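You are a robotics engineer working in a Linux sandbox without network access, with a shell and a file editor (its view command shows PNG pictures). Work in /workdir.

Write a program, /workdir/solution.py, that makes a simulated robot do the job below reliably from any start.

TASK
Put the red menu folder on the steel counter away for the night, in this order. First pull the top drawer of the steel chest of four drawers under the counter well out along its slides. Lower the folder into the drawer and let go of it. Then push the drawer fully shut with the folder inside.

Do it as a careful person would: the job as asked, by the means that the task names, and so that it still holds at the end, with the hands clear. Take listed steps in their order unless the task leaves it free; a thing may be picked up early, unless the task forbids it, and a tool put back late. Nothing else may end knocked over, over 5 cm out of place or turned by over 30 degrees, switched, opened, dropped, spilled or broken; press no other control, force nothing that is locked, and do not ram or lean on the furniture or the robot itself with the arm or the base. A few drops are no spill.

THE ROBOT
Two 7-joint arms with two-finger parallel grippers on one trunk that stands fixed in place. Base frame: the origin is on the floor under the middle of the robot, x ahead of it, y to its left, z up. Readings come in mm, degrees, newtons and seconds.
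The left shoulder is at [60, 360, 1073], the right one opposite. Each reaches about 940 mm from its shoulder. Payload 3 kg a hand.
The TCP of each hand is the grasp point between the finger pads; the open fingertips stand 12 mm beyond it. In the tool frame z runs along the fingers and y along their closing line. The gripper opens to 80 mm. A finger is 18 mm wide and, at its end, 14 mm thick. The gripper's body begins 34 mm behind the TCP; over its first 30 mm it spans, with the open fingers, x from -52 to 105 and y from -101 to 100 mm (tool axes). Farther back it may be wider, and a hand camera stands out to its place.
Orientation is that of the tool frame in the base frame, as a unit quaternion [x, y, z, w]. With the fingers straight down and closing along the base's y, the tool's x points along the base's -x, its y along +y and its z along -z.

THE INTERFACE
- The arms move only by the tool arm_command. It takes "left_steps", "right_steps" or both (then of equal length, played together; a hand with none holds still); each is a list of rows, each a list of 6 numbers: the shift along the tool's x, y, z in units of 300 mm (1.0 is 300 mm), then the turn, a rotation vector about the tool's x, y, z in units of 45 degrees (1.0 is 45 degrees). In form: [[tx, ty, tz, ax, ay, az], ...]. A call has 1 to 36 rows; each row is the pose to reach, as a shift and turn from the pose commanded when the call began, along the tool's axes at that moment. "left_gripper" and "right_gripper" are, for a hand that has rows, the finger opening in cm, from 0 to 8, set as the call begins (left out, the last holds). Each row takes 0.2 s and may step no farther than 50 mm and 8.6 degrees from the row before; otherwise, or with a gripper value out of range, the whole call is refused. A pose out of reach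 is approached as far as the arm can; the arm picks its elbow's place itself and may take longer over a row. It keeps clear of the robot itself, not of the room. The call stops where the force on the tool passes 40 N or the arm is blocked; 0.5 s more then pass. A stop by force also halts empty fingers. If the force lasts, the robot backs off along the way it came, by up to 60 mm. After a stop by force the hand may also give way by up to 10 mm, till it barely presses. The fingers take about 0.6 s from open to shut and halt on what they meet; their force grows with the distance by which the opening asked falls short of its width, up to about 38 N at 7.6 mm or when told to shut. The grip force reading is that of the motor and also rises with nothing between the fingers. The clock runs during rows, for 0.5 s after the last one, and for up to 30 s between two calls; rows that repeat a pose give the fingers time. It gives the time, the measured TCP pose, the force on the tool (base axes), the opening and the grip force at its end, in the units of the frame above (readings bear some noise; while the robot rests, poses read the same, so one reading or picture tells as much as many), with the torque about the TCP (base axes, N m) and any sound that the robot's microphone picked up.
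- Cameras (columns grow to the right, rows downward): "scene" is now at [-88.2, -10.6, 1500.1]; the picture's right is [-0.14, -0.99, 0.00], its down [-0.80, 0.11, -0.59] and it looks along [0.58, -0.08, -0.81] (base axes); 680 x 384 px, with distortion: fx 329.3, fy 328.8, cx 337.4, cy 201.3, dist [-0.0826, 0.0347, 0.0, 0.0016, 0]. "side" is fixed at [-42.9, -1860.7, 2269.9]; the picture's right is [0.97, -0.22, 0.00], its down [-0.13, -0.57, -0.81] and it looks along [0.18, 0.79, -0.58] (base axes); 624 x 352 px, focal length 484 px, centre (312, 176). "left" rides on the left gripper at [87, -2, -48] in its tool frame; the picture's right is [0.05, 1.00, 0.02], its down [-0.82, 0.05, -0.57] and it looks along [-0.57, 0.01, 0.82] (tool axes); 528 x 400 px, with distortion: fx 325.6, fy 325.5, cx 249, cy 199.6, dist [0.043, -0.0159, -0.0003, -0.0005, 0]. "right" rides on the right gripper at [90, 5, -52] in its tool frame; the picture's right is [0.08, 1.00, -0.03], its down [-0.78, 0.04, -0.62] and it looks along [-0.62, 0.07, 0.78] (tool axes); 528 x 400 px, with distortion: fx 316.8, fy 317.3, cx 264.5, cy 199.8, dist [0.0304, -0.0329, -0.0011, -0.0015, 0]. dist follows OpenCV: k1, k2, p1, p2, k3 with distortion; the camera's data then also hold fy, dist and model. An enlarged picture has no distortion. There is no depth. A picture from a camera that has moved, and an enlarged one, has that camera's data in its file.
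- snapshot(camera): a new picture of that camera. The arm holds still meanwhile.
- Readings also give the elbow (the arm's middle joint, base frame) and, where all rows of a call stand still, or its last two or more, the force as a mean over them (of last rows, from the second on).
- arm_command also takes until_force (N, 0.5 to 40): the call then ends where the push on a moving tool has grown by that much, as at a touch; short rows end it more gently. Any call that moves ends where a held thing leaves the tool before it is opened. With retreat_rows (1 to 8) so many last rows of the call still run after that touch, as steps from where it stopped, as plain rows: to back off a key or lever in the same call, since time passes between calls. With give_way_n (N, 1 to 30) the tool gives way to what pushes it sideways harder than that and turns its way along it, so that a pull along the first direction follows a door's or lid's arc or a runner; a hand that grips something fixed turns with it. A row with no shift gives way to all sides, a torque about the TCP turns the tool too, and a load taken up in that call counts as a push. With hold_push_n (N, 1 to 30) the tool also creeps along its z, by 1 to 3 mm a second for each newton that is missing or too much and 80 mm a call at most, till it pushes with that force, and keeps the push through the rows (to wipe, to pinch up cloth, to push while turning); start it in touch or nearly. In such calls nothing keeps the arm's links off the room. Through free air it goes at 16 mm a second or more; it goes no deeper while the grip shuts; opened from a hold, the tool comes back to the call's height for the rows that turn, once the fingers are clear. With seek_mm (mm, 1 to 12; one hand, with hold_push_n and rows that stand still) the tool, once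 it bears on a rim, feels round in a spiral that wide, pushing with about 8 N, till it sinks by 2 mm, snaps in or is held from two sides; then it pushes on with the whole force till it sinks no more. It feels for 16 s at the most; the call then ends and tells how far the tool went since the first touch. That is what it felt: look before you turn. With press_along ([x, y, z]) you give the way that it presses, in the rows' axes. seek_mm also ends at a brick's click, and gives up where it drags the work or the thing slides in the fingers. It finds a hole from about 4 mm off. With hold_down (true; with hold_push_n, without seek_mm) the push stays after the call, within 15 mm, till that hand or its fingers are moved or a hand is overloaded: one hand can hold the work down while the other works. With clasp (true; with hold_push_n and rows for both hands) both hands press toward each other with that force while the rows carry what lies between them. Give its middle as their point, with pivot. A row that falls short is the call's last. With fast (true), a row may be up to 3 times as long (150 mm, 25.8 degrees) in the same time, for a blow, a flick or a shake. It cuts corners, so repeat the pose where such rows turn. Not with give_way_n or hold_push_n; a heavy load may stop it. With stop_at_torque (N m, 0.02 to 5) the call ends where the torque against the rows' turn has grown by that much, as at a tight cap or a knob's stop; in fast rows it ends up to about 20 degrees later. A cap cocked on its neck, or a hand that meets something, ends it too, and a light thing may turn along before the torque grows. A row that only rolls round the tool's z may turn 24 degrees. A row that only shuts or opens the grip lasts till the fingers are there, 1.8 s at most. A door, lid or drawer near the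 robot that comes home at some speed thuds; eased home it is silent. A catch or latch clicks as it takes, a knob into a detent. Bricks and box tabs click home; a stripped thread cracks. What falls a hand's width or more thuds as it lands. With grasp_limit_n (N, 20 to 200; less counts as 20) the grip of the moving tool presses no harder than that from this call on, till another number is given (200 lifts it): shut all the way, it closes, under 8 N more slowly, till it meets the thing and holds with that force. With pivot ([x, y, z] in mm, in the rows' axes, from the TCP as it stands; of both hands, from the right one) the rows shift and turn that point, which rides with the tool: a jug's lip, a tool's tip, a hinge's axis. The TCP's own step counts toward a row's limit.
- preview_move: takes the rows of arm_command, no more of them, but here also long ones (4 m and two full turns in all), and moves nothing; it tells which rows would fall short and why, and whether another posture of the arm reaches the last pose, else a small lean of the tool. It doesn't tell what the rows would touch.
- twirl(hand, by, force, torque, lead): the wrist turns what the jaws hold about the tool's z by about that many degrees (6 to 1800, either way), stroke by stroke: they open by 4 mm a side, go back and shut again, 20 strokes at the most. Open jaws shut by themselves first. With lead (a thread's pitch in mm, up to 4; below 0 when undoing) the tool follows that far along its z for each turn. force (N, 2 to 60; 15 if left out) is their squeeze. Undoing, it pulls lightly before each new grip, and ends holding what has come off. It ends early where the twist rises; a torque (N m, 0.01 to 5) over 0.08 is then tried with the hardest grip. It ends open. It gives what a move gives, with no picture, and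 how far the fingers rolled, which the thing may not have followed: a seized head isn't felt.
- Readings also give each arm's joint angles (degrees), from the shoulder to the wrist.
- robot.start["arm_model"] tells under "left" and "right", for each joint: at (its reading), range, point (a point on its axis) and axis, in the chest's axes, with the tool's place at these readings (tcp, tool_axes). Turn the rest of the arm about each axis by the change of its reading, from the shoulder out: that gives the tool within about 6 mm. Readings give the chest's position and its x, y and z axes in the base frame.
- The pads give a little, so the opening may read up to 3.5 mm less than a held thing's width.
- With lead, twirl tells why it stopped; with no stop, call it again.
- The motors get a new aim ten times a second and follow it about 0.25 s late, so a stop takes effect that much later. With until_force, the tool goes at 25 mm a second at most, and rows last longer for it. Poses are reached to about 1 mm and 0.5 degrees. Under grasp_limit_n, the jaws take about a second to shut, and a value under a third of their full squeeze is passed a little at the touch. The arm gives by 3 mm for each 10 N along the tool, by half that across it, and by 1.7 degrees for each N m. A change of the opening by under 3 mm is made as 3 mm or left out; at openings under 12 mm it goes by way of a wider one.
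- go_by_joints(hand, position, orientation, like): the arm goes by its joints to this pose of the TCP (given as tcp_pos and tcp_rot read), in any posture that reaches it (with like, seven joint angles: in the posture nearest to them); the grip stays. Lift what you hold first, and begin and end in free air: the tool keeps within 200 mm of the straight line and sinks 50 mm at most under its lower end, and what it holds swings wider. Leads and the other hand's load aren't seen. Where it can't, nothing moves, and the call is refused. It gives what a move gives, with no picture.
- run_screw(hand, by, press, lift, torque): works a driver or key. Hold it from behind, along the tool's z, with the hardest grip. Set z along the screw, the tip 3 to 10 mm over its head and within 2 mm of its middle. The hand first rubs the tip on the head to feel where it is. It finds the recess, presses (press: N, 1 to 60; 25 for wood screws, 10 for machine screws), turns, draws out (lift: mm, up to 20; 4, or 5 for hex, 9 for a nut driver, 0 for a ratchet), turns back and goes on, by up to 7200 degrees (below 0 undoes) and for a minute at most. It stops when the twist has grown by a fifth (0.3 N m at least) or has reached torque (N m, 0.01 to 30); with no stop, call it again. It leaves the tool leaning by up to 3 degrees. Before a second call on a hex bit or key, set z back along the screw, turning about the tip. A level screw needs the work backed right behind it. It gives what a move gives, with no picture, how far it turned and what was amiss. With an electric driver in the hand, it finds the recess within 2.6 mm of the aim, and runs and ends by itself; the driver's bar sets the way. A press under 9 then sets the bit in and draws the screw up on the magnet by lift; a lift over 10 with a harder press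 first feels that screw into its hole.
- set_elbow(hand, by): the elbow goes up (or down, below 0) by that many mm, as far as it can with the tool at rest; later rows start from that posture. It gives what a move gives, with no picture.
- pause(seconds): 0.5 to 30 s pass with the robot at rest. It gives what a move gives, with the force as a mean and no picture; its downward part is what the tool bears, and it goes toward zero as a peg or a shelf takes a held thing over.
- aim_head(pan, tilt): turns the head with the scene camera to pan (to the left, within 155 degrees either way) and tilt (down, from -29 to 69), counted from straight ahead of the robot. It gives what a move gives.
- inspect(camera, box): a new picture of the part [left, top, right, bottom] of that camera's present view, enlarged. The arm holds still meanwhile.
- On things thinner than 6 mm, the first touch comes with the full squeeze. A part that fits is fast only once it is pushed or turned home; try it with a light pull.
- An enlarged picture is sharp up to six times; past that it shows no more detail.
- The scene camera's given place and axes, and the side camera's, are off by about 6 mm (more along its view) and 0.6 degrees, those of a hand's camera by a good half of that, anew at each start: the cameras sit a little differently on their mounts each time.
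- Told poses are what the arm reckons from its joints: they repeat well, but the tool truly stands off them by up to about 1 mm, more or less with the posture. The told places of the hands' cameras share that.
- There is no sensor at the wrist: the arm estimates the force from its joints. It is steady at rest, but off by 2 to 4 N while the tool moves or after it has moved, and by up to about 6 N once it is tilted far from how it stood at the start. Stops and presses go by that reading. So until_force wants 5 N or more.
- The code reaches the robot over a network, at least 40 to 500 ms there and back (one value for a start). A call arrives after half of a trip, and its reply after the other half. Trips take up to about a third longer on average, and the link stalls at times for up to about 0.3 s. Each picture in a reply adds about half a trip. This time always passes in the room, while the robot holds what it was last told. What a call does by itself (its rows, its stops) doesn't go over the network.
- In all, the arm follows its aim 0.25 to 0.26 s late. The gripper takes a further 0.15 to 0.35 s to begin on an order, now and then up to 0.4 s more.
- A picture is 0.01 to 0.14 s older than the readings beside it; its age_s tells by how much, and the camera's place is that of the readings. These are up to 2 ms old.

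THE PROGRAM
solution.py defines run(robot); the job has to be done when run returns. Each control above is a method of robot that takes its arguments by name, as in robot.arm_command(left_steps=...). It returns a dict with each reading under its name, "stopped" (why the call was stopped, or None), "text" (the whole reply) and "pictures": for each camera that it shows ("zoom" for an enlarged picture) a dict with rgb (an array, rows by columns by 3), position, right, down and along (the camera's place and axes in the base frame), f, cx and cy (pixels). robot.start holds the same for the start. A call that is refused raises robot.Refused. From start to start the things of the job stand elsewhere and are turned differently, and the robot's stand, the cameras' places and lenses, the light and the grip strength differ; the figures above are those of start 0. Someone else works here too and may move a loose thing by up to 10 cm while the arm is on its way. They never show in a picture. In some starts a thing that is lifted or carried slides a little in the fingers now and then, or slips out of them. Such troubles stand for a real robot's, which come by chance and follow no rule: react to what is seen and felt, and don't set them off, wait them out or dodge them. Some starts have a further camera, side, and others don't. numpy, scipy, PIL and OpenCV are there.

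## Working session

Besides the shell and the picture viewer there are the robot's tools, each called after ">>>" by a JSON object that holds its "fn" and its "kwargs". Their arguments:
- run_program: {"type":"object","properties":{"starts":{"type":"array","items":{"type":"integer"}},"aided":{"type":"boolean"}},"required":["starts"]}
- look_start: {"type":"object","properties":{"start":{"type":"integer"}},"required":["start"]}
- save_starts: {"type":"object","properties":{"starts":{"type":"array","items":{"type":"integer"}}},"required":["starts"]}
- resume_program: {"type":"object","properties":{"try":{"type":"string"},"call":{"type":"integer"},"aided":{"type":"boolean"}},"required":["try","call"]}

Start 0 reads:
time: 0.0
left_tcp_pos: [464.7, 241.0, 1113.7]
left_tcp_rot: [0.001, 1.0, 0.0, 0.0]
left_wrist_force: [0.0, 0.0, 0.0]
left_ft_torque: [0.0, 0.0, 0.0]
left_gripper_width: 79.9
left_finger_force: 0.0
left_joint angles: [6.6, -24.1, 8.7, 136.9, 3.9, 67.0, 13.0]
left_elbow: [3.8, 354.0, 1395.1]
right_tcp_pos: [605.7, -200.6, 1086.4]
right_tcp_rot: [0.0, 1.0, 0.0, 0.0]
right_wrist_force: [0.0, 0.0, 0.0]
right_ft_torque: [0.0, 0.0, 0.0]
right_gripper_width: 79.9
right_finger_force: 0.1
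right_joint angles: [11.6, 2.9, 4.7, 112.6, -0.2, 64.5, 16.4]
right_elbow: [155.2, -333.9, 1384.1]
chest position: [-0.1, 0.1, 1073.0]
chest axes: [[1.0, -0.0002, 0.0], [0.0002, 1.0, 0.0], [0.0, 0.0, 1.0]]
head pan, tilt: [-7.9, 54.0]
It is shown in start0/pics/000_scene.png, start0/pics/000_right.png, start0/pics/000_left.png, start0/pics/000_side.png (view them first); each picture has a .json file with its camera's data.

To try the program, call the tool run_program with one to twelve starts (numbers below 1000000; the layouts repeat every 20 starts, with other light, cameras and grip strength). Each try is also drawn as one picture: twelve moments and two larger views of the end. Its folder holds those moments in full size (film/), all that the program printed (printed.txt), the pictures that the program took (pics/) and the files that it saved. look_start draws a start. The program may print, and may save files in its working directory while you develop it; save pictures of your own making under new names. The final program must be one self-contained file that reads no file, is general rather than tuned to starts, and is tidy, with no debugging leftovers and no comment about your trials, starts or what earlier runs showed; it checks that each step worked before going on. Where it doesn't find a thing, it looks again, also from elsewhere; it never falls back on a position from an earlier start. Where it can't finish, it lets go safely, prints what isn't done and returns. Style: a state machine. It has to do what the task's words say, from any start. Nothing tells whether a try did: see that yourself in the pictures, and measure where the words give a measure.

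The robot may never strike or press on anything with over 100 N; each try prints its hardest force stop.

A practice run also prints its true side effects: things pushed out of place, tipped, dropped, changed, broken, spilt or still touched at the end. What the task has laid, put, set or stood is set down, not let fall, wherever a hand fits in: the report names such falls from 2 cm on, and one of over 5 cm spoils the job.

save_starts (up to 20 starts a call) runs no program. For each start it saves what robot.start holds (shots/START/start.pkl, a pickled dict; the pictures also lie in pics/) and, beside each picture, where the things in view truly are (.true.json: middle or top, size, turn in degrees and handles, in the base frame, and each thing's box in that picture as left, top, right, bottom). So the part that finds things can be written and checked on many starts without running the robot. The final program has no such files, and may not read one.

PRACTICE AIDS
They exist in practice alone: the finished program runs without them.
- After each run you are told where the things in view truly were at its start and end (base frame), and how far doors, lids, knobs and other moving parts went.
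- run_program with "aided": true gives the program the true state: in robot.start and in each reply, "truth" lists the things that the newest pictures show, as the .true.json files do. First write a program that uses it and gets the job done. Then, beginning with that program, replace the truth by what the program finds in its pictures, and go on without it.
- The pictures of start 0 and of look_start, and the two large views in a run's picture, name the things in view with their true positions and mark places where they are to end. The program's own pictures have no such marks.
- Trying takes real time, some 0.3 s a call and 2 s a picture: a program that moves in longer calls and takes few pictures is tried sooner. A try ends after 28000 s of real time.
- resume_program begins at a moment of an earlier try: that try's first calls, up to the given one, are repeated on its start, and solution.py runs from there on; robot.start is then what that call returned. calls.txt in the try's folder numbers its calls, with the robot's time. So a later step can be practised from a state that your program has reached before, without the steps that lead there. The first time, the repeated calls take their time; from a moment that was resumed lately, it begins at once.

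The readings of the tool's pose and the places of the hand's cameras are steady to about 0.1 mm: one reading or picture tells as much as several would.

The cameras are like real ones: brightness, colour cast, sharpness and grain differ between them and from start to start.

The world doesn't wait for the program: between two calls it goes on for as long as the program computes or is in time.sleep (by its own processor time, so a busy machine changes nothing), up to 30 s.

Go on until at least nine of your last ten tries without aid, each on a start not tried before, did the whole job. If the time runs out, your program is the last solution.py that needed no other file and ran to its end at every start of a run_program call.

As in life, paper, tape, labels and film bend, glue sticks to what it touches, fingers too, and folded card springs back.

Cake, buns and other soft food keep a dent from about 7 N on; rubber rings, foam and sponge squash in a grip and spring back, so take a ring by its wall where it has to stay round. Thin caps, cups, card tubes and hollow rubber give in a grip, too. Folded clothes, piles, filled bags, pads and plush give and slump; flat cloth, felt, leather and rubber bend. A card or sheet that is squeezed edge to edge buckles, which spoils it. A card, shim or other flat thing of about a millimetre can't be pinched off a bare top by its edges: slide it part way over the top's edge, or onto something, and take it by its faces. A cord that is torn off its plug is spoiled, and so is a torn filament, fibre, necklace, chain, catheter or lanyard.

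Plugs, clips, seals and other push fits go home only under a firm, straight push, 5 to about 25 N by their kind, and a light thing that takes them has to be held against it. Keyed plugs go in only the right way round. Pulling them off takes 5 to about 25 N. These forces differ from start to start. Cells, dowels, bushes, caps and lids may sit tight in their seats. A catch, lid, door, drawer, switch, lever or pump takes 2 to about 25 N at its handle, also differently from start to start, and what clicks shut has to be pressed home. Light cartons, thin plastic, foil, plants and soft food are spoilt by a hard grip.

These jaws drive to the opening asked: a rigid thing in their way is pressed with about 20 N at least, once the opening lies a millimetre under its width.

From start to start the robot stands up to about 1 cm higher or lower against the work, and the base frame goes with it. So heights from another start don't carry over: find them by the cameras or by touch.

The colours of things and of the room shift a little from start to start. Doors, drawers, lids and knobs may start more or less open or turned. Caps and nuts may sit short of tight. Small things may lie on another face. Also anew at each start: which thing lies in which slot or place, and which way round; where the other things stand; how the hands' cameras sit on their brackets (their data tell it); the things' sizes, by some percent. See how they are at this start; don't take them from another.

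```bash
cd /workdir; ls -laR . | head -50; cat start0/pics/*.json
```

```text
.:
total 16
drwxr-xr-x  4 agent agent 4096 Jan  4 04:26 .
drwxr-xr-x 22 root  root  4096 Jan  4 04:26 ..
drwxr-xr-x  2 agent agent 4096 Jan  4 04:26 pics
drwxr-xr-x  3 agent agent 4096 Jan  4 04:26 start0

./pics:
total 8
drwxr-xr-x 2 agent agent 4096 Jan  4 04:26 .
drwxr-xr-x 4 agent agent 4096 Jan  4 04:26 ..

./start0:
total 12
drwxr-xr-x 3 agent agent 4096 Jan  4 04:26 .
drwxr-xr-x 4 agent agent 4096 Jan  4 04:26 ..
drwxr-xr-x 2 agent agent 4096 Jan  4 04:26 pics

./start0/pics:
total 1304
drwxr-xr-x 2 agent agent   4096 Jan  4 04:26 .
drwxr-xr-x 3 agent agent   4096 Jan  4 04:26 ..
-rw-r--r-- 1 agent agent    275 Jan  1  1970 000_left.json
-rw-r--r-- 1 agent agent 245244 Jan  1  1970 000_left.png
-rw-r--r-- 1 agent agent    277 Jan  1  1970 000_right.json
-rw-r--r-- 1 agent agent 260385 Jan  1  1970 000_right.png
-rw-r--r-- 1 agent agent    270 Jan  1  1970 000_scene.json
-rw-r--r-- 1 agent agent 417664 Jan  1  1970 000_scene.png
-rw-r--r-- 1 agent agent    198 Jan  1  1970 000_side.json
-rw-r--r-- 1 agent agent 384025 Jan  1  1970 000_side.png
{"position": [376.7, 239.1, 1161.8], "right": [-0.0461, 0.9986, -0.025], "down": [0.8211, 0.0521, 0.5684], "along": [0.5689, 0.0056, -0.8224], "f": 325.6, "cx": 249.0, "cy": 199.6, "fy": 325.5, "dist": [0.043, -0.0159, -0.0003, -0.0005, 0], "model": "radial", "age_s": 0.038}{"position": [515.5, -195.8, 1138.2], "right": [-0.0778, 0.9966, 0.0273], "down": [0.7828, 0.0441, 0.6206], "along": [0.6172, 0.0697, -0.7837], "f": 316.8, "cx": 264.5, "cy": 199.8, "fy": 317.3, "dist": [0.0304, -0.0329, -0.0011, -0.0015, 0], "model": "radial", "age_s": 0.054}{"position": [-88.2, -10.6, 1500.1], "right": [-0.1384, -0.9904, 0.0], "down": [-0.8014, 0.112, -0.5875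], "along": [0.5819, -0.0813, -0.8092], "f": 329.3, "cx": 337.4, "cy": 201.3, "fy": 328.8, "dist": [-0.0826, 0.0347, 0.0, 0.0016, 0], "model": "radial", "age_s": 0.03}{"position": [-42.9, -1860.7, 2269.9], "right": [0.9745, -0.2243, 0.0], "down": [-0.1305, -0.5669, -0.8134], "along": [0.1824, 0.7927, -0.5817], "f": 483.6, "cx": 312.0, "cy": 176.0, "age_s": 0.048}
```

View /workdir/start0/pics/000_scene.png

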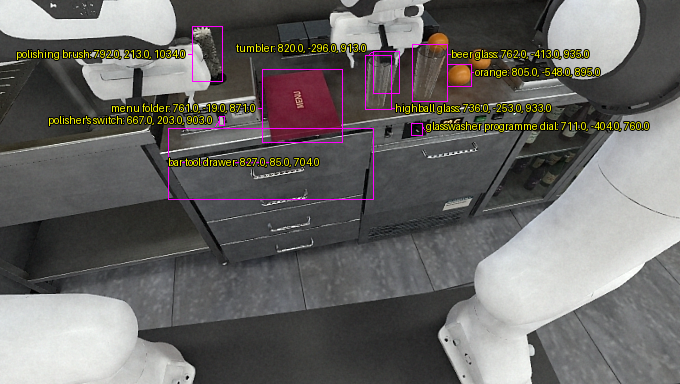

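View /workdir/start0/pics/000_right.png

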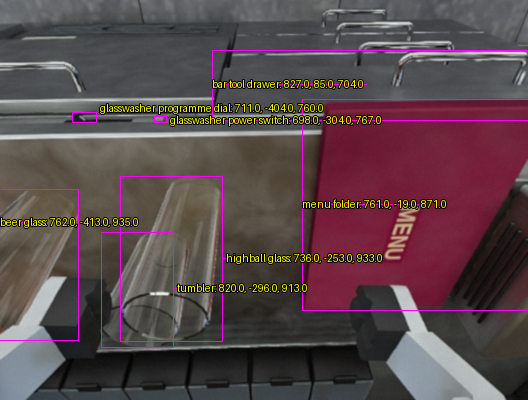

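View /workdir/start0/pics/000_left.png

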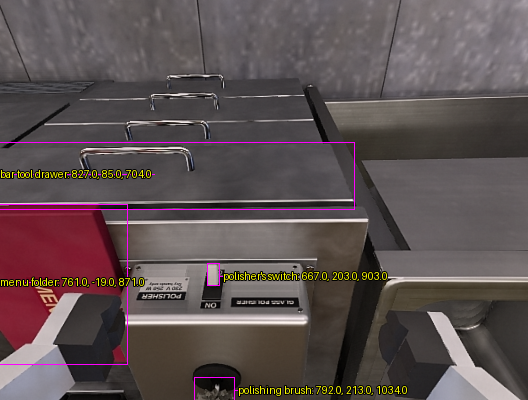

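View /workdir/start0/pics/000_side.png

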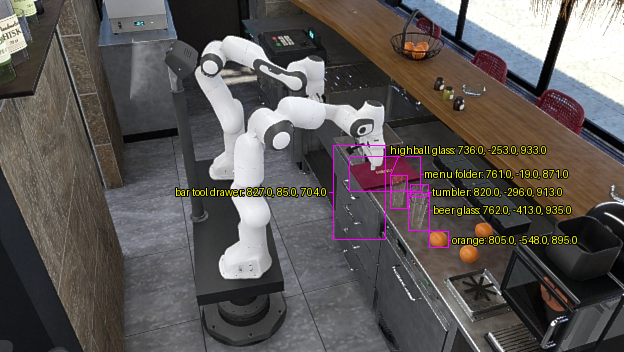

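>>> {"fn": "save_starts", "kwargs": {"starts": [0,1,2,3,4,5,6,7,8,9,10,11,12,13,14,15,16,17,18,19]}}

```text
shots/0: start.pkl, pics/000_scene.true.json, pics/000_right.true.json, pics/000_left.true.json, pics/000_side.true.json
shots/1: start.pkl, pics/000_scene.true.json, pics/000_right.true.json, pics/000_left.true.json, pics/000_side.true.json
shots/2: start.pkl, pics/000_scene.true.json, pics/000_right.true.json, pics/000_left.true.json, pics/000_side.true.json
shots/3: start.pkl, pics/000_scene.true.json, pics/000_right.true.json, pics/000_left.true.json, pics/000_side.true.json
shots/4: start.pkl, pics/000_scene.true.json, pics/000_right.true.json, pics/000_left.true.json, pics/000_side.true.json
shots/5: start.pkl, pics/000_scene.true.json, pics/000_right.true.json, pics/000_left.true.json, pics/000_side.true.json
shots/6: start.pkl, pics/000_scene.true.json, pics/000_right.true.json, pics/000_left.true.json, pics/000_side.true.json
shots/7: start.pkl, pics/000_scene.true.json, pics/000_right.true.json, pics/000_left.true.json, pics/000_side.true.json
shots/8: start.pkl, pics/000_scene.true.json, pics/000_right.true.json, pics/000_left.true.json, pics/000_side.true.json
shots/9: start.pkl, pics/000_scene.true.json, pics/000_right.true.json, pics/000_left.true.json, pics/000_side.true.json
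shots/10: start.pkl, pics/000_scene.true.json, pics/000_right.true.json, pics/000_left.true.json, pics/000_side.true.json
shots/11: start.pkl, pics/000_scene.true.json, pics/000_right.true.json, pics/000_left.true.json, pics/000_side.true.json
shots/12: start.pkl, pics/000_scene.true.json, pics/000_right.true.json, pics/000_left.true.json, pics/000_side.true.json
shots/13: start.pkl, pics/000_scene.true.json, pics/000_right.true.json, pics/000_left.true.json, pics/000_side.true.json
shots/14: start.pkl, pics/000_scene.true.json, pics/000_right.true.json, pics/000_left.true.json, pics/000_side.true.json
shots/15: start.pkl, pics/000_scene.true.json, pics/000_right.true.json, pics/000_left.true.json, pics/000_side.true.json
shots/16: start.pkl, pics/000_scene.true.json, pics/000_right.true.json, pics/000_left.true.json, pics/000_side.true.json
shots/17: start.pkl, pics/000_scene.true.json, pics/000_right.true.json, pics/000_left.true.json, pics/000_side.true.json
shots/18: start.pkl, pics/000_scene.true.json, pics/000_right.true.json, pics/000_left.true.json, pics/000_side.true.json
shots/19: start.pkl, pics/000_scene.true.json, pics/000_right.true.json, pics/000_left.true.json, pics/000_side.true.json
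```

```bash
cd /workdir; ls -R shots | head -60; nproc; python3 -c "import cv2, scipy, numpy; print(cv2.__version__, scipy.__version__, numpy.__version__)"
```

```text
shots:
0
1
10
11
12
13
14
15
16
17
18
19
2
3
4
5
6
7
8
9

shots/0:
pics
start.pkl

shots/0/pics:
000_left.json
000_left.png
000_left.true.json
000_right.json
000_right.png
000_right.true.json
000_scene.json
000_scene.png
000_scene.true.json
000_side.json
000_side.png
000_side.true.json

shots/1:
pics
start.pkl

shots/1/pics:
000_left.json
000_left.png
000_left.true.json
000_right.json
000_right.png
000_right.true.json
000_scene.json
000_scene.png
000_scene.true.json
000_side.json
000_side.png
000_side.true.json

shots/10:
pics
2
4.12.0 1.16.1 2.3.5
```

```bash
cd /workdir; cat shots/0/pics/000_scene.true.json; echo; python3 -c "
import pickle
d=pickle.load(open('shots/0/start.pkl','rb'))
for k,v in d.items():
    if k=='pictures':
        for c,p in v.items(): print(c,{a:(b if a!='rgb' else b.shape) for a,b in p.items()})
    else: print(k,':',v)
"
```

```text
{"time_s": 0.0, "things": [{"name": "bar tool drawer", "centre": [827.0, 85.0, 704.0], "handles": [[602.0, 67.0, 727.0]], "moves": "slides", "axis": [-1.0, -0.08, 0.0], "now": 26.9, "shut_open": [0.0, 484.0], "box": [168, 128, 373, 199]}, {"name": "menu folder", "centre": [761.0, -19.0, 871.0], "size": [299.0, 200.0, 20.0], "yaw": 5.0, "tilt": 0, "foot_top_z": [860.0, 881.0], "box": [262, 69, 342, 142]}, {"name": "highball glass", "centre": [736.0, -253.0, 933.0], "size": [64.0, 64.0, 145.0], "yaw": -79.0, "tilt": 0, "foot_top_z": [860.0, 1005.0], "box": [365, 55, 391, 109]}, {"name": "polisher's switch", "centre": [667.0, 203.0, 903.0], "handles": [[659.0, 202.0, 899.0]], "moves": "turns", "axis": [-0.08, 1.0, 0.0], "pivot": [682.0, 204.0, 910.0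], "now": -0.0, "shut_open": [0.0, 50.0], "box": [219, 116, 224, 125]}, {"name": "tumbler", "centre": [820.0, -296.0, 913.0], "size": [78.0, 78.0, 105.0], "yaw": 130.0, "tilt": 0, "foot_top_z": [860.0, 966.0], "box": [373, 51, 399, 93]}, {"name": "beer glass", "centre": [762.0, -413.0, 935.0], "size": [80.0, 80.0, 150.0], "yaw": 77.0, "tilt": 0, "foot_top_z": [860.0, 1011.0], "box": [412, 44, 447, 101]}, {"name": "polishing brush", "centre": [792.0, 213.0, 1034.0], "moves": "turns", "axis": [0.0, 0.0, 1.0], "pivot": [792.0, 213.0, 960.0], "now": 0.0, "shut_open": [0.0, 360.0], "box": [192, 26, 222, 81]}, {"name": "glasswasher power switch", "centre": [698.0, -304.0, 767.0], "handles": [[690.0, -305.0, 771.0]], "moves": "turns", "axis": [-0.08, 1.0, 0.0], "pivot": [713.0, -303.0, 760.0], "now": 50.0, "shut_open": [0.0, 50.0]}, {"name": "glasswasher programme dial", "centre": [711.0, -404.0, 760.0], "handles": [[704.0, -404.0, 760.0]], "moves": "turns", "axis": [1.0, 0.08, 0.0], "pivot": [721.0, -403.0, 760.0], "now": -0.0, "shut_open": [0.0, 90.0], "box": [411, 123, 422, 135]}, {"name": "orange", "centre": [805.0, -548.0, 895.0], "size": [74.0, 74.0, 69.0], "yaw": 104.0, "tilt": 0, "foot_top_z": [860.0, 930.0], "box": [447, 64, 471, 86]}]}
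stopped : None
text : time: 0.0
left_tcp_pos: [464.7, 241.0, 1113.7]
left_tcp_rot: [0.001, 1.0, 0.0, 0.0]
left_wrist_force: [0.0, 0.0, 0.0]
left_ft_torque: [0.0, 0.0, 0.0]
left_gripper_width: 79.9
left_finger_force: 0.0
left_joint angles: [6.6, -24.1, 8.7, 136.9, 3.9, 67.0, 13.0]
left_elbow: [3.8, 354.0, 1395.1]
right_tcp_pos: [605.7, -200.6, 1086.4]
right_tcp_rot: [0.0, 1.0, 0.0, 0.0]
right_wrist_force: [0.0, 0.0, 0.0]
right_ft_torque: [0.0, 0.0, 0.0]
right_gripper_width: 79.9
right_finger_force: 0.1
right_joint angles: [11.6, 2.9, 4.7, 112.6, -0.2, 64.5, 16.4]
right_elbow: [155.2, -333.9, 1384.1]
chest position: [-0.1, 0.1, 1073.0]
chest axes: [[1.0, -0.0002, 0.0], [0.0002, 1.0, 0.0], [0.0, 0.0, 1.0]]
head pan, tilt: [-7.9, 54.0]
time : 0.0
left_tcp_pos : [464.7, 241.0, 1113.7]
left_tcp_rot : [0.001, 1.0, 0.0, 0.0]
left_wrist_force : [0.0, 0.0, 0.0]
left_ft_torque : [0.0, 0.0, 0.0]
left_gripper_width : 79.9
left_finger_force : 0.0
left_joint angles : [6.6, -24.1, 8.7, 136.9, 3.9, 67.0, 13.0]
left_elbow : [3.8, 354.0, 1395.1]
right_tcp_pos : [605.7, -200.6, 1086.4]
right_tcp_rot : [0.0, 1.0, 0.0, 0.0]
right_wrist_force : [0.0, 0.0, 0.0]
right_ft_torque : [0.0, 0.0, 0.0]
right_gripper_width : 79.9
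right_finger_force : 0.1
right_joint angles : [11.6, 2.9, 4.7, 112.6, -0.2, 64.5, 16.4]
right_elbow : [155.2, -333.9, 1384.1]
chest position : [-0.1, 0.1, 1073.0]
chest axes : [[1.0, -0.0002, 0.0], [0.0002, 1.0, 0.0], [0.0, 0.0, 1.0]]
head pan, tilt : [-7.9, 54.0]
scene {'position': array([ -88.2,  -10.6, 1500.1]), 'right': array([-0.1384, -0.9904,  0.    ]), 'down': array([-0.8014,  0.112 , -0.5875]), 'along': array([ 0.5819, -0.0813, -0.8092]), 'f': 329.3, 'cx': 337.4, 'cy': 201.3, 'fy': 328.8, 'dist': array([-0.0826,  0.0347,  0.    ,  0.0016,  0.    ]), 'model': 'radial', 'age_s': 0.03, 'rgb': (384, 680, 3)}
right {'position': array([ 515.5, -195.8, 1138.2]), 'right': array([-0.0778,  0.9966,  0.0273]), 'down': array([0.7828, 0.0441, 0.6206]), 'along': array([ 0.6172,  0.0697, -0.7837]), 'f': 316.8, 'cx': 264.5, 'cy': 199.8, 'fy': 317.3, 'dist': array([ 0.0304, -0.0329, -0.0011, -0.0015,  0.    ]), 'model': 'radial', 'age_s': 0.054, 'rgb': (400, 528, 3)}
left {'position': array([ 376.7,  239.1, 1161.8]), 'right': array([-0.0461,  0.9986, -0.025 ]), 'down': array([0.8211, 0.0521, 0.5684]), 'along': array([ 0.5689,  0.0056, -0.8224]), 'f': 325.6, 'cx': 249.0, 'cy': 199.6, 'fy': 325.5, 'dist': array([ 0.043 , -0.0159, -0.0003, -0.0005,  0.    ]), 'model': 'radial', 'age_s': 0.038, 'rgb': (400, 528, 3)}
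side {'position': array([  -42.9, -1860.7,  2269.9]), 'right': array([ 0.9745, -0.2243,  0.    ]), 'down': array([-0.1305, -0.5669, -0.8134]), 'along': array([ 0.1824,  0.7927, -0.5817]), 'f': 483.6, 'cx': 312.0, 'cy': 176.0, 'age_s': 0.048, 'rgb': (352, 624, 3)}
arm_model : {'left': {'at': [6.63, -24.1, 8.73, 136.85, 3.85, 67.05, 13.03], 'range': [[-164.0, 164.0], [-99.0, 99.0], [-164.0, 164.0], [6.0, 174.0], [-164.0, 164.0], [-33.0, 179.0], [-209.0, 119.0]], 'point': [[60.0, 360.0, 0.0], [60.0, 360.0, 0.0], [-68.2, 374.9, 288.5], [4.3, 353.9, 321.8], [378.7, 261.0, 247.8], [378.7, 261.0, 247.8], [464.4, 241.0, 140.8]], 'axis': [[0.0, 0.0, -1.0], [0.1155, 0.9933, 0.0], [0.4056, -0.0471, -0.9129], [0.2518, 0.9658, 0.062], [-0.8968, 0.2088, 0.3901], [0.2268, 0.9739, 0.0001], [0.0, -0.0001, 1.0]], 'slides': [False, False, False, False, False, False, False], 'tcp': [464.4, 241.1, 40.8], 'tool_axes': [[-1.0, 0.0014, 0.0], [0.0014, 1.0, 0.0001], [0.0, 0.0001, -1.0]]}, 'right': {'at': [11.65, 2.94, 4.7, 112.59, -0.24, 64.47, 16.43], 'range': [[-164.0, 164.0], [-99.0, 99.0], [-164.0, 164.0], [6.0, 174.0], [-164.0, 164.0], [-33.0, 179.0], [-209.0, 119.0]], 'point': [[60.0, -360.0, 0.0], [60.0, -360.0, 0.0], [75.9, -356.7, 315.6], [154.9, -333.5, 311.4], [521.5, -225.6, 220.4], [521.5, -225.6, 220.4], [605.9, -200.7, 113.4]], 'axis': [[0.0, 0.0, 1.0], [-0.2019, 0.9794, 0.0], [0.0503, 0.0104, 0.9987], [-0.2814, 0.9596, 0.0042], [0.8654, 0.2557, -0.4309], [-0.2831, 0.9591, 0.0004], [0.0001, 0.0005, -1.0]], 'slides': [False, False, False, False, False, False, False], 'tcp': [605.9, -200.6, 13.4], 'tool_axes': [[-1.0, -0.0002, -0.0001], [-0.0002, 1.0, 0.0005], [0.0001, 0.0005, -1.0]]}}
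```

```bash
cd /workdir; python3 -c "
import pickle,json,glob
for s in range(20):
    d=pickle.load(open(f'shots/{s}/start.pkl','rb'))
    th={}
    for f in glob.glob(f'shots/{s}/pics/*.true.json'):
        for t in json.load(open(f))['things']: th[t['name']]=t
    print('==',s,list(d['pictures']),d['left_tcp_pos'],d['right_tcp_pos'],d['head pan, tilt'], d['chest position'])
    for n,t in th.items():
        t=dict(t); t.pop('box',None); t.pop('name')
        if 'drawer' in n or 'folder' in n: print('   ',n,t)
    print('      ',[(n,t['centre']) for n,t in th.items() if not ('drawer' in n or 'folder' in n)])
"
python3 -c "
from PIL import Image
for k in range(4):
    W=Image.new('RGB',(680*2,384*3))
    for i in range(5):
        s=k*5+i
        W.paste(Image.open(f'/workdir/shots/{s}/pics/000_scene.png'),((i%2)*680,(i//2)*384))
    W.save(f'/workdir/pics/m{k}.png')
"
```

```text
== 0 ['scene', 'right', 'left', 'side'] [464.7, 241.0, 1113.7] [605.7, -200.6, 1086.4] [-7.9, 54.0] [-0.1, 0.1, 1073.0]
    bar tool drawer {'centre': [827.0, 85.0, 704.0], 'handles': [[602.0, 67.0, 727.0]], 'moves': 'slides', 'axis': [-1.0, -0.08, 0.0], 'now': 26.9, 'shut_open': [0.0, 484.0]}
    menu folder {'centre': [761.0, -19.0, 871.0], 'size': [299.0, 200.0, 20.0], 'yaw': 5.0, 'tilt': 0, 'foot_top_z': [860.0, 881.0]}
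       [('highball glass', [736.0, -253.0, 933.0]), ("polisher's switch", [667.0, 203.0, 903.0]), ('tumbler', [820.0, -296.0, 913.0]), ('beer glass', [762.0, -413.0, 935.0]), ('polishing brush', [792.0, 213.0, 1034.0]), ('glasswasher power switch', [698.0, -304.0, 767.0]), ('glasswasher programme dial', [711.0, -404.0, 760.0]), ('orange', [805.0, -548.0, 895.0])]
== 1 ['scene', 'right', 'left', 'side'] [585.0, 362.2, 1121.7] [596.4, -95.5, 1171.0] [-0.9, 48.6] [-0.1, -0.2, 1073.1]
    bar tool drawer {'centre': [961.0, 168.0, 713.0], 'handles': [[736.0, 151.0, 736.0]], 'moves': 'slides', 'axis': [-1.0, -0.08, 0.0], 'now': 0.0, 'shut_open': [0.0, 484.0]}
    menu folder {'centre': [870.0, 60.0, 879.0], 'size': [277.0, 206.0, 21.0], 'yaw': 4.0, 'tilt': 0, 'foot_top_z': [869.0, 890.0]}
       [("polisher's switch", [775.0, 284.0, 911.0]), ('polishing brush', [900.0, 294.0, 1043.0]), ('highball glass', [863.0, -174.0, 941.0])]
== 2 ['scene', 'right', 'left', 'side'] [593.8, 167.2, 1091.9] [508.2, -366.5, 1064.6] [-21.3, 54.7] [-0.3, 0.0, 1073.0]
    bar tool drawer {'centre': [886.0, -46.0, 708.0], 'handles': [[661.0, -51.0, 731.0]], 'moves': 'slides', 'axis': [-1.0, -0.02, 0.0], 'now': 0.0, 'shut_open': [0.0, 484.0]}
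    menu folder {'centre': [859.0, -192.0, 874.0], 'size': [289.0, 206.0, 21.0], 'yaw': -18.0, 'tilt': 0, 'foot_top_z': [863.0, 884.0]}
       [("polisher's switch", [707.0, 80.0, 906.0]), ('polishing brush', [832.0, 83.0, 1037.0]), ('beer glass', [746.0, -599.0, 939.0]), ('glasswasher power switch', [708.0, -428.0, 771.0]), ('highball glass', [842.0, -451.0, 936.0]), ('glasswasher programme dial', [715.0, -528.0, 764.0])]
== 3 ['scene', 'right', 'left', 'side'] [505.6, 186.0, 1068.6] [578.7, -285.2, 1159.0] [15.0, 50.4] [0.1, -0.1, 1073.1]
    bar tool drawer {'centre': [854.0, 28.0, 704.0], 'handles': [[630.0, 2.0, 727.0]], 'moves': 'slides', 'axis': [-0.99, -0.11, 0.0], 'now': 31.9, 'shut_open': [0.0, 484.0]}
    menu folder {'centre': [921.0, -130.0, 870.0], 'size': [284.0, 203.0, 21.0], 'yaw': 109.0, 'tilt': 0, 'foot_top_z': [860.0, 881.0]}
       [("polisher's switch", [695.0, 140.0, 903.0]), ('highball glass', [768.0, -338.0, 932.0]), ('polishing brush', [820.0, 155.0, 1034.0]), ('beer glass', [843.0, -505.0, 935.0]), ('glasswasher power switch', [743.0, -365.0, 767.0])]
== 4 ['scene', 'right', 'left', 'side'] [537.5, 182.9, 1076.2] [504.1, -307.8, 1077.4] [-15.2, 50.2] [-0.1, -0.1, 1073.1]
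    bar tool drawer {'centre': [803.0, 2.0, 694.0], 'handles': [[578.0, -11.0, 718.0]], 'moves': 'slides', 'axis': [-1.0, -0.06, 0.0], 'now': 77.2, 'shut_open': [0.0, 484.0]}
    menu folder {'centre': [791.0, -109.0, 861.0], 'size': [289.0, 210.0, 21.0], 'yaw': 3.0, 'tilt': 0, 'foot_top_z': [850.0, 871.0]}
       [("polisher's switch", [696.0, 126.0, 893.0]), ('polishing brush', [821.0, 133.0, 1024.0]), ('highball glass', [777.0, -321.0, 923.0]), ('beer glass', [743.0, -493.0, 926.0]), ('glasswasher power switch', [715.0, -382.0, 758.0]), ('glasswasher programme dial', [726.0, -481.0, 750.0]), ('tumbler', [867.0, -466.0, 903.0])]
== 5 ['scene', 'right', 'left', 'side'] [406.0, 60.3, 1093.7] [438.1, -290.0, 1109.0] [4.0, 42.8] [0.1, -0.2, 1073.1]
    bar tool drawer {'centre': [857.0, -130.0, 700.0], 'handles': [[632.0, -113.0, 723.0]], 'moves': 'slides', 'axis': [-1.0, 0.08, 0.0], 'now': 54.3, 'shut_open': [0.0, 484.0]}
    menu folder {'centre': [821.0, -223.0, 866.0], 'size': [281.0, 194.0, 21.0], 'yaw': -4.0, 'tilt': 0, 'foot_top_z': [856.0, 877.0]}
       [("polisher's switch", [745.0, 9.0, 899.0]), ('highball glass', [752.0, -516.0, 928.0])]
== 6 ['scene', 'right', 'left', 'side'] [571.8, 148.5, 1134.7] [559.1, -361.9, 1149.9] [-17.9, 52.7] [0.0, 0.0, 1072.9]
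    bar tool drawer {'centre': [856.0, -131.0, 714.0], 'handles': [[631.0, -113.0, 737.0]], 'moves': 'slides', 'axis': [-1.0, 0.08, 0.0], 'now': 29.8, 'shut_open': [0.0, 484.0]}
    menu folder {'centre': [848.0, -262.0, 880.0], 'size': [283.0, 197.0, 21.0], 'yaw': 177.0, 'tilt': 0, 'foot_top_z': [870.0, 891.0]}
       [("polisher's switch", [720.0, 11.0, 913.0]), ('polishing brush', [845.0, 0.0, 1044.0]), ('highball glass', [769.0, -511.0, 942.0]), ('beer glass', [798.0, -612.0, 945.0]), ('glasswasher power switch', [668.0, -495.0, 777.0])]
== 7 ['scene', 'right', 'left', 'side'] [535.3, 171.8, 1159.5] [642.0, -248.4, 1067.1] [2.3, 51.4] [0.0, 0.1, 1073.1]
    bar tool drawer {'centre': [840.0, 24.0, 711.0], 'handles': [[614.0, 19.0, 734.0]], 'moves': 'slides', 'axis': [-1.0, -0.02, 0.0], 'now': 96.5, 'shut_open': [0.0, 484.0]}
    menu folder {'centre': [857.0, -83.0, 878.0], 'size': [290.0, 204.0, 21.0], 'yaw': 4.0, 'tilt': 0, 'foot_top_z': [867.0, 888.0]}
       [('highball glass', [797.0, -340.0, 940.0]), ('glasswasher power switch', [756.0, -356.0, 774.0]), ("polisher's switch", [757.0, 152.0, 910.0]), ('beer glass', [879.0, -484.0, 942.0]), ('tumbler', [945.0, -374.0, 920.0]), ('polishing brush', [882.0, 154.0, 1041.0]), ('glasswasher programme dial', [763.0, -456.0, 767.0])]
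== 8 ['scene', 'right', 'left', 'side'] [625.1, 311.4, 1126.6] [545.7, -272.0, 1121.7] [6.2, 52.4] [-0.0, -0.1, 1072.9]
    bar tool drawer {'centre': [890.0, 22.0, 699.0], 'handles': [[665.0, 18.0, 722.0]], 'moves': 'slides', 'axis': [-1.0, -0.02, 0.0], 'now': 0.0, 'shut_open': [0.0, 484.0]}
    menu folder {'centre': [793.0, -77.0, 865.0], 'size': [279.0, 199.0, 21.0], 'yaw': 1.0, 'tilt': 0, 'foot_top_z': [854.0, 875.0]}
       [('polishing brush', [836.0, 151.0, 1028.0]), ("polisher's switch", [711.0, 149.0, 897.0]), ('highball glass', [753.0, -332.0, 927.0]), ('beer glass', [729.0, -524.0, 930.0]), ('glasswasher power switch', [710.0, -359.0, 762.0]), ('tumbler', [877.0, -338.0, 907.0]), ('glasswasher programme dial', [717.0, -459.0, 755.0])]
== 9 ['scene', 'right', 'left', 'side'] [513.2, 202.4, 1056.9] [482.8, -227.3, 1121.2] [5.9, 46.4] [-0.2, -0.1, 1072.9]
    bar tool drawer {'centre': [758.0, -123.0, 702.0], 'handles': [[593.0, 31.0, 725.0]], 'moves': 'slides', 'axis': [-0.73, 0.68, 0.0], 'now': 61.3, 'shut_open': [0.0, 484.0]}
    menu folder {'centre': [701.0, -254.0, 869.0], 'size': [279.0, 206.0, 22.0], 'yaw': 152.0, 'tilt': 0, 'foot_top_z': [858.0, 880.0]}
       [('highball glass', [469.0, -293.0, 931.0]), ('beer glass', [374.0, -427.0, 933.0]), ('tumbler', [547.0, -430.0, 911.0]), ("polisher's switch", [763.0, 51.0, 901.0]), ('glasswasher power switch', [408.0, -313.0, 765.0]), ('polishing brush', [854.0, -35.0, 1032.0]), ('glasswasher programme dial', [344.0, -390.0, 758.0]), ('orange', [271.0, -538.0, 893.0])]
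== 10 ['scene', 'right', 'left', 'side'] [624.2, 249.3, 1099.1] [624.0, -242.0, 1076.9] [-7.5, 54.0] [-0.2, -0.1, 1073.2]
    bar tool drawer {'centre': [839.0, -158.0, 709.0], 'handles': [[671.0, -7.0, 732.0]], 'moves': 'slides', 'axis': [-0.74, 0.67, 0.0], 'now': 0.0, 'shut_open': [0.0, 484.0]}
    menu folder {'centre': [721.0, -271.0, 876.0], 'size': [282.0, 208.0, 22.0], 'yaw': -47.0, 'tilt': 0, 'foot_top_z': [865.0, 887.0]}
       [('highball glass', [515.0, -314.0, 938.0]), ("polisher's switch", [794.0, 57.0, 908.0]), ('polishing brush', [888.0, -27.0, 1039.0]), ('beer glass', [471.0, -515.0, 940.0]), ('glasswasher power switch', [447.0, -314.0, 772.0]), ('tumbler', [603.0, -560.0, 918.0]), ('lid of the cherry well', [865.0, -491.0, 928.0]), ('lid of the olive well', [932.0, -416.0, 928.0]), ('lid of the onion well', [799.0, -565.0, 928.0]), ('glasswasher programme dial', [385.0, -392.0, 765.0]), ('onion', [826.0, -577.0, 880.0]), ('lid of the caper berry well', [732.0, -639.0, 928.0]), ('garnish caddy', [770.0, -607.0, 895.0])]
== 11 ['scene', 'right', 'left', 'side'] [561.0, 197.3, 1109.0] [554.9, -263.6, 1150.9] [4.2, 53.7] [0.0, 0.1, 1073.2]
    bar tool drawer {'centre': [880.0, -30.0, 701.0], 'handles': [[655.0, -28.0, 724.0]], 'moves': 'slides', 'axis': [-1.0, 0.01, 0.0], 'now': 35.1, 'shut_open': [0.0, 484.0]}
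    menu folder {'centre': [828.0, -183.0, 868.0], 'size': [279.0, 208.0, 21.0], 'yaw': -6.0, 'tilt': 0, 'foot_top_z': [857.0, 878.0]}
       [("polisher's switch", [740.0, 101.0, 900.0]), ('polishing brush', [865.0, 100.0, 1031.0]), ('highball glass', [792.0, -380.0, 930.0]), ('glasswasher power switch', [725.0, -407.0, 764.0])]
== 12 ['scene', 'right', 'left', 'side'] [452.3, 344.4, 1149.9] [592.8, -127.8, 1126.7] [9.0, 44.1] [-0.0, -0.1, 1073.1]
    bar tool drawer {'centre': [834.0, 141.0, 699.0], 'handles': [[608.0, 127.0, 722.0]], 'moves': 'slides', 'axis': [-1.0, -0.06, 0.0], 'now': 56.1, 'shut_open': [0.0, 484.0]}
    menu folder {'centre': [884.0, 22.0, 865.0], 'size': [297.0, 204.0, 21.0], 'yaw': 6.0, 'tilt': 0, 'foot_top_z': [855.0, 876.0]}
       [('highball glass', [761.0, -237.0, 928.0]), ("polisher's switch", [705.0, 263.0, 898.0]), ('tumbler', [857.0, -258.0, 908.0]), ('polishing brush', [830.0, 271.0, 1029.0]), ('glasswasher power switch', [725.0, -244.0, 762.0]), ('beer glass', [807.0, -405.0, 930.0])]
== 13 ['scene', 'right', 'left', 'side'] [538.2, 183.8, 1092.5] [602.2, -312.9, 1071.3] [10.9, 55.0] [-0.1, -0.1, 1073.0]
    bar tool drawer {'centre': [859.0, 28.0, 707.0], 'handles': [[634.0, 17.0, 730.0]], 'moves': 'slides', 'axis': [-1.0, -0.05, 0.0], 'now': 31.1, 'shut_open': [0.0, 484.0]}
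    menu folder {'centre': [875.0, -70.0, 874.0], 'size': [281.0, 201.0, 21.0], 'yaw': 3.0, 'tilt': 0, 'foot_top_z': [863.0, 884.0]}
       [('highball glass', [773.0, -331.0, 936.0]), ("polisher's switch", [707.0, 150.0, 906.0]), ('polishing brush', [832.0, 157.0, 1037.0]), ('beer glass', [824.0, -456.0, 938.0]), ('glasswasher power switch', [722.0, -357.0, 770.0]), ('glasswasher programme dial', [732.0, -457.0, 763.0]), ('orange', [845.0, -619.0, 898.0])]
== 14 ['scene', 'right', 'left', 'side'] [589.9, 222.4, 1128.3] [536.4, -238.3, 1134.0] [13.1, 48.4] [0.0, -0.1, 1072.9]
    bar tool drawer {'centre': [844.0, -200.0, 702.0], 'handles': [[682.0, -43.0, 725.0]], 'moves': 'slides', 'axis': [-0.72, 0.7, 0.0], 'now': 0.0, 'shut_open': [0.0, 484.0]}
    menu folder {'centre': [717.0, -320.0, 868.0], 'size': [289.0, 198.0, 21.0], 'yaw': -29.0, 'tilt': 0, 'foot_top_z': [858.0, 879.0]}
       [('highball glass', [506.0, -405.0, 930.0]), ('tumbler', [567.0, -510.0, 911.0]), ("polisher's switch", [808.0, 17.0, 901.0]), ('beer glass', [327.0, -489.0, 933.0]), ('glasswasher power switch', [446.0, -341.0, 765.0]), ('polishing brush', [898.0, -71.0, 1032.0]), ('glasswasher programme dial', [381.0, -416.0, 758.0])]
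== 15 ['scene', 'right', 'left', 'side'] [586.0, 161.9, 1124.3] [616.3, -216.3, 1108.9] [13.8, 51.0] [-0.0, 0.0, 1073.1]
    bar tool drawer {'centre': [992.0, -11.0, 701.0], 'handles': [[767.0, 9.0, 724.0]], 'moves': 'slides', 'axis': [-1.0, 0.09, 0.0], 'now': 0.0, 'shut_open': [0.0, 484.0]}
    menu folder {'centre': [895.0, -156.0, 868.0], 'size': [284.0, 209.0, 21.0], 'yaw': -19.0, 'tilt': 0, 'foot_top_z': [857.0, 879.0]}
       [("polisher's switch", [827.0, 134.0, 900.0]), ('highball glass', [890.0, -327.0, 930.0]), ('polishing brush', [952.0, 123.0, 1031.0]), ('glasswasher power switch', [773.0, -371.0, 764.0]), ('beer glass', [922.0, -458.0, 932.0])]
== 16 ['scene', 'right', 'left', 'side'] [480.9, 306.3, 1089.6] [654.0, -234.2, 1081.9] [19.4, 44.4] [0.0, -0.1, 1072.9]
    bar tool drawer {'centre': [866.0, 98.0, 695.0], 'handles': [[641.0, 107.0, 718.0]], 'moves': 'slides', 'axis': [-1.0, 0.04, 0.0], 'now': 60.4, 'shut_open': [0.0, 484.0]}
    menu folder {'centre': [860.0, -45.0, 862.0], 'size': [291.0, 198.0, 22.0], 'yaw': -163.0, 'tilt': 0, 'foot_top_z': [851.0, 873.0]}
       [('highball glass', [775.0, -250.0, 924.0]), ('beer glass', [777.0, -444.0, 926.0]), ('glasswasher power switch', [725.0, -274.0, 758.0]), ("polisher's switch", [755.0, 233.0, 894.0]), ('tumbler', [941.0, -297.0, 904.0]), ('glasswasher programme dial', [726.0, -375.0, 751.0]), ('orange', [757.0, -576.0, 886.0]), ('polishing brush', [880.0, 228.0, 1025.0])]
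== 17 ['scene', 'right', 'left', 'side'] [406.7, 56.8, 1097.0] [493.0, -347.5, 1079.0] [-23.3, 52.5] [0.1, 0.1, 1073.2]
    bar tool drawer {'centre': [771.0, -106.0, 701.0], 'handles': [[546.0, -95.0, 724.0]], 'moves': 'slides', 'axis': [-1.0, 0.05, 0.0], 'now': 76.9, 'shut_open': [0.0, 484.0]}
    menu folder {'centre': [799.0, -250.0, 867.0], 'size': [284.0, 204.0, 20.0], 'yaw': 158.0, 'tilt': 0, 'foot_top_z': [856.0, 877.0]}
       [('highball glass', [740.0, -448.0, 929.0]), ("polisher's switch", [678.0, 29.0, 899.0]), ('glasswasher power switch', [642.0, -478.0, 764.0]), ('polishing brush', [803.0, 22.0, 1030.0]), ('tumbler', [805.0, -538.0, 909.0]), ('glasswasher programme dial', [642.0, -578.0, 757.0]), ('beer glass', [763.0, -667.0, 932.0])]
== 18 ['scene', 'right', 'left', 'side'] [594.4, 203.3, 1134.4] [507.4, -294.8, 1068.0] [4.9, 49.2] [0.1, 0.0, 1072.8]
    bar tool drawer {'centre': [913.0, 4.0, 702.0], 'handles': [[688.0, 0.0, 725.0]], 'moves': 'slides', 'axis': [-1.0, -0.01, 0.0], 'now': 0.0, 'shut_open': [0.0, 484.0]}
    menu folder {'centre': [842.0, -96.0, 868.0], 'size': [292.0, 201.0, 21.0], 'yaw': 1.0, 'tilt': 0, 'foot_top_z': [858.0, 879.0]}
       [("polisher's switch", [734.0, 131.0, 901.0]), ('polishing brush', [860.0, 133.0, 1032.0]), ('highball glass', [796.0, -410.0, 930.0]), ('glasswasher power switch', [731.0, -377.0, 765.0]), ('beer glass', [779.0, -527.0, 933.0]), ('glasswasher programme dial', [738.0, -477.0, 758.0])]
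== 19 ['scene', 'right', 'left', 'side'] [673.8, 133.9, 1129.1] [471.0, -304.2, 1073.9] [8.9, 43.3] [-0.0, 0.1, 1073.1]
    bar tool drawer {'centre': [856.0, -56.0, 711.0], 'handles': [[630.0, -54.0, 734.0]], 'moves': 'slides', 'axis': [-1.0, 0.01, 0.0], 'now': 47.4, 'shut_open': [0.0, 484.0]}
    menu folder {'centre': [838.0, -175.0, 878.0], 'size': [283.0, 200.0, 21.0], 'yaw': 5.0, 'tilt': 0, 'foot_top_z': [867.0, 888.0]}
       [('polishing brush', [852.0, 74.0, 1041.0]), ("polisher's switch", [727.0, 75.0, 910.0]), ('highball glass', [732.0, -420.0, 940.0]), ('glasswasher power switch', [714.0, -433.0, 774.0]), ('beer glass', [801.0, -549.0, 942.0])]
```

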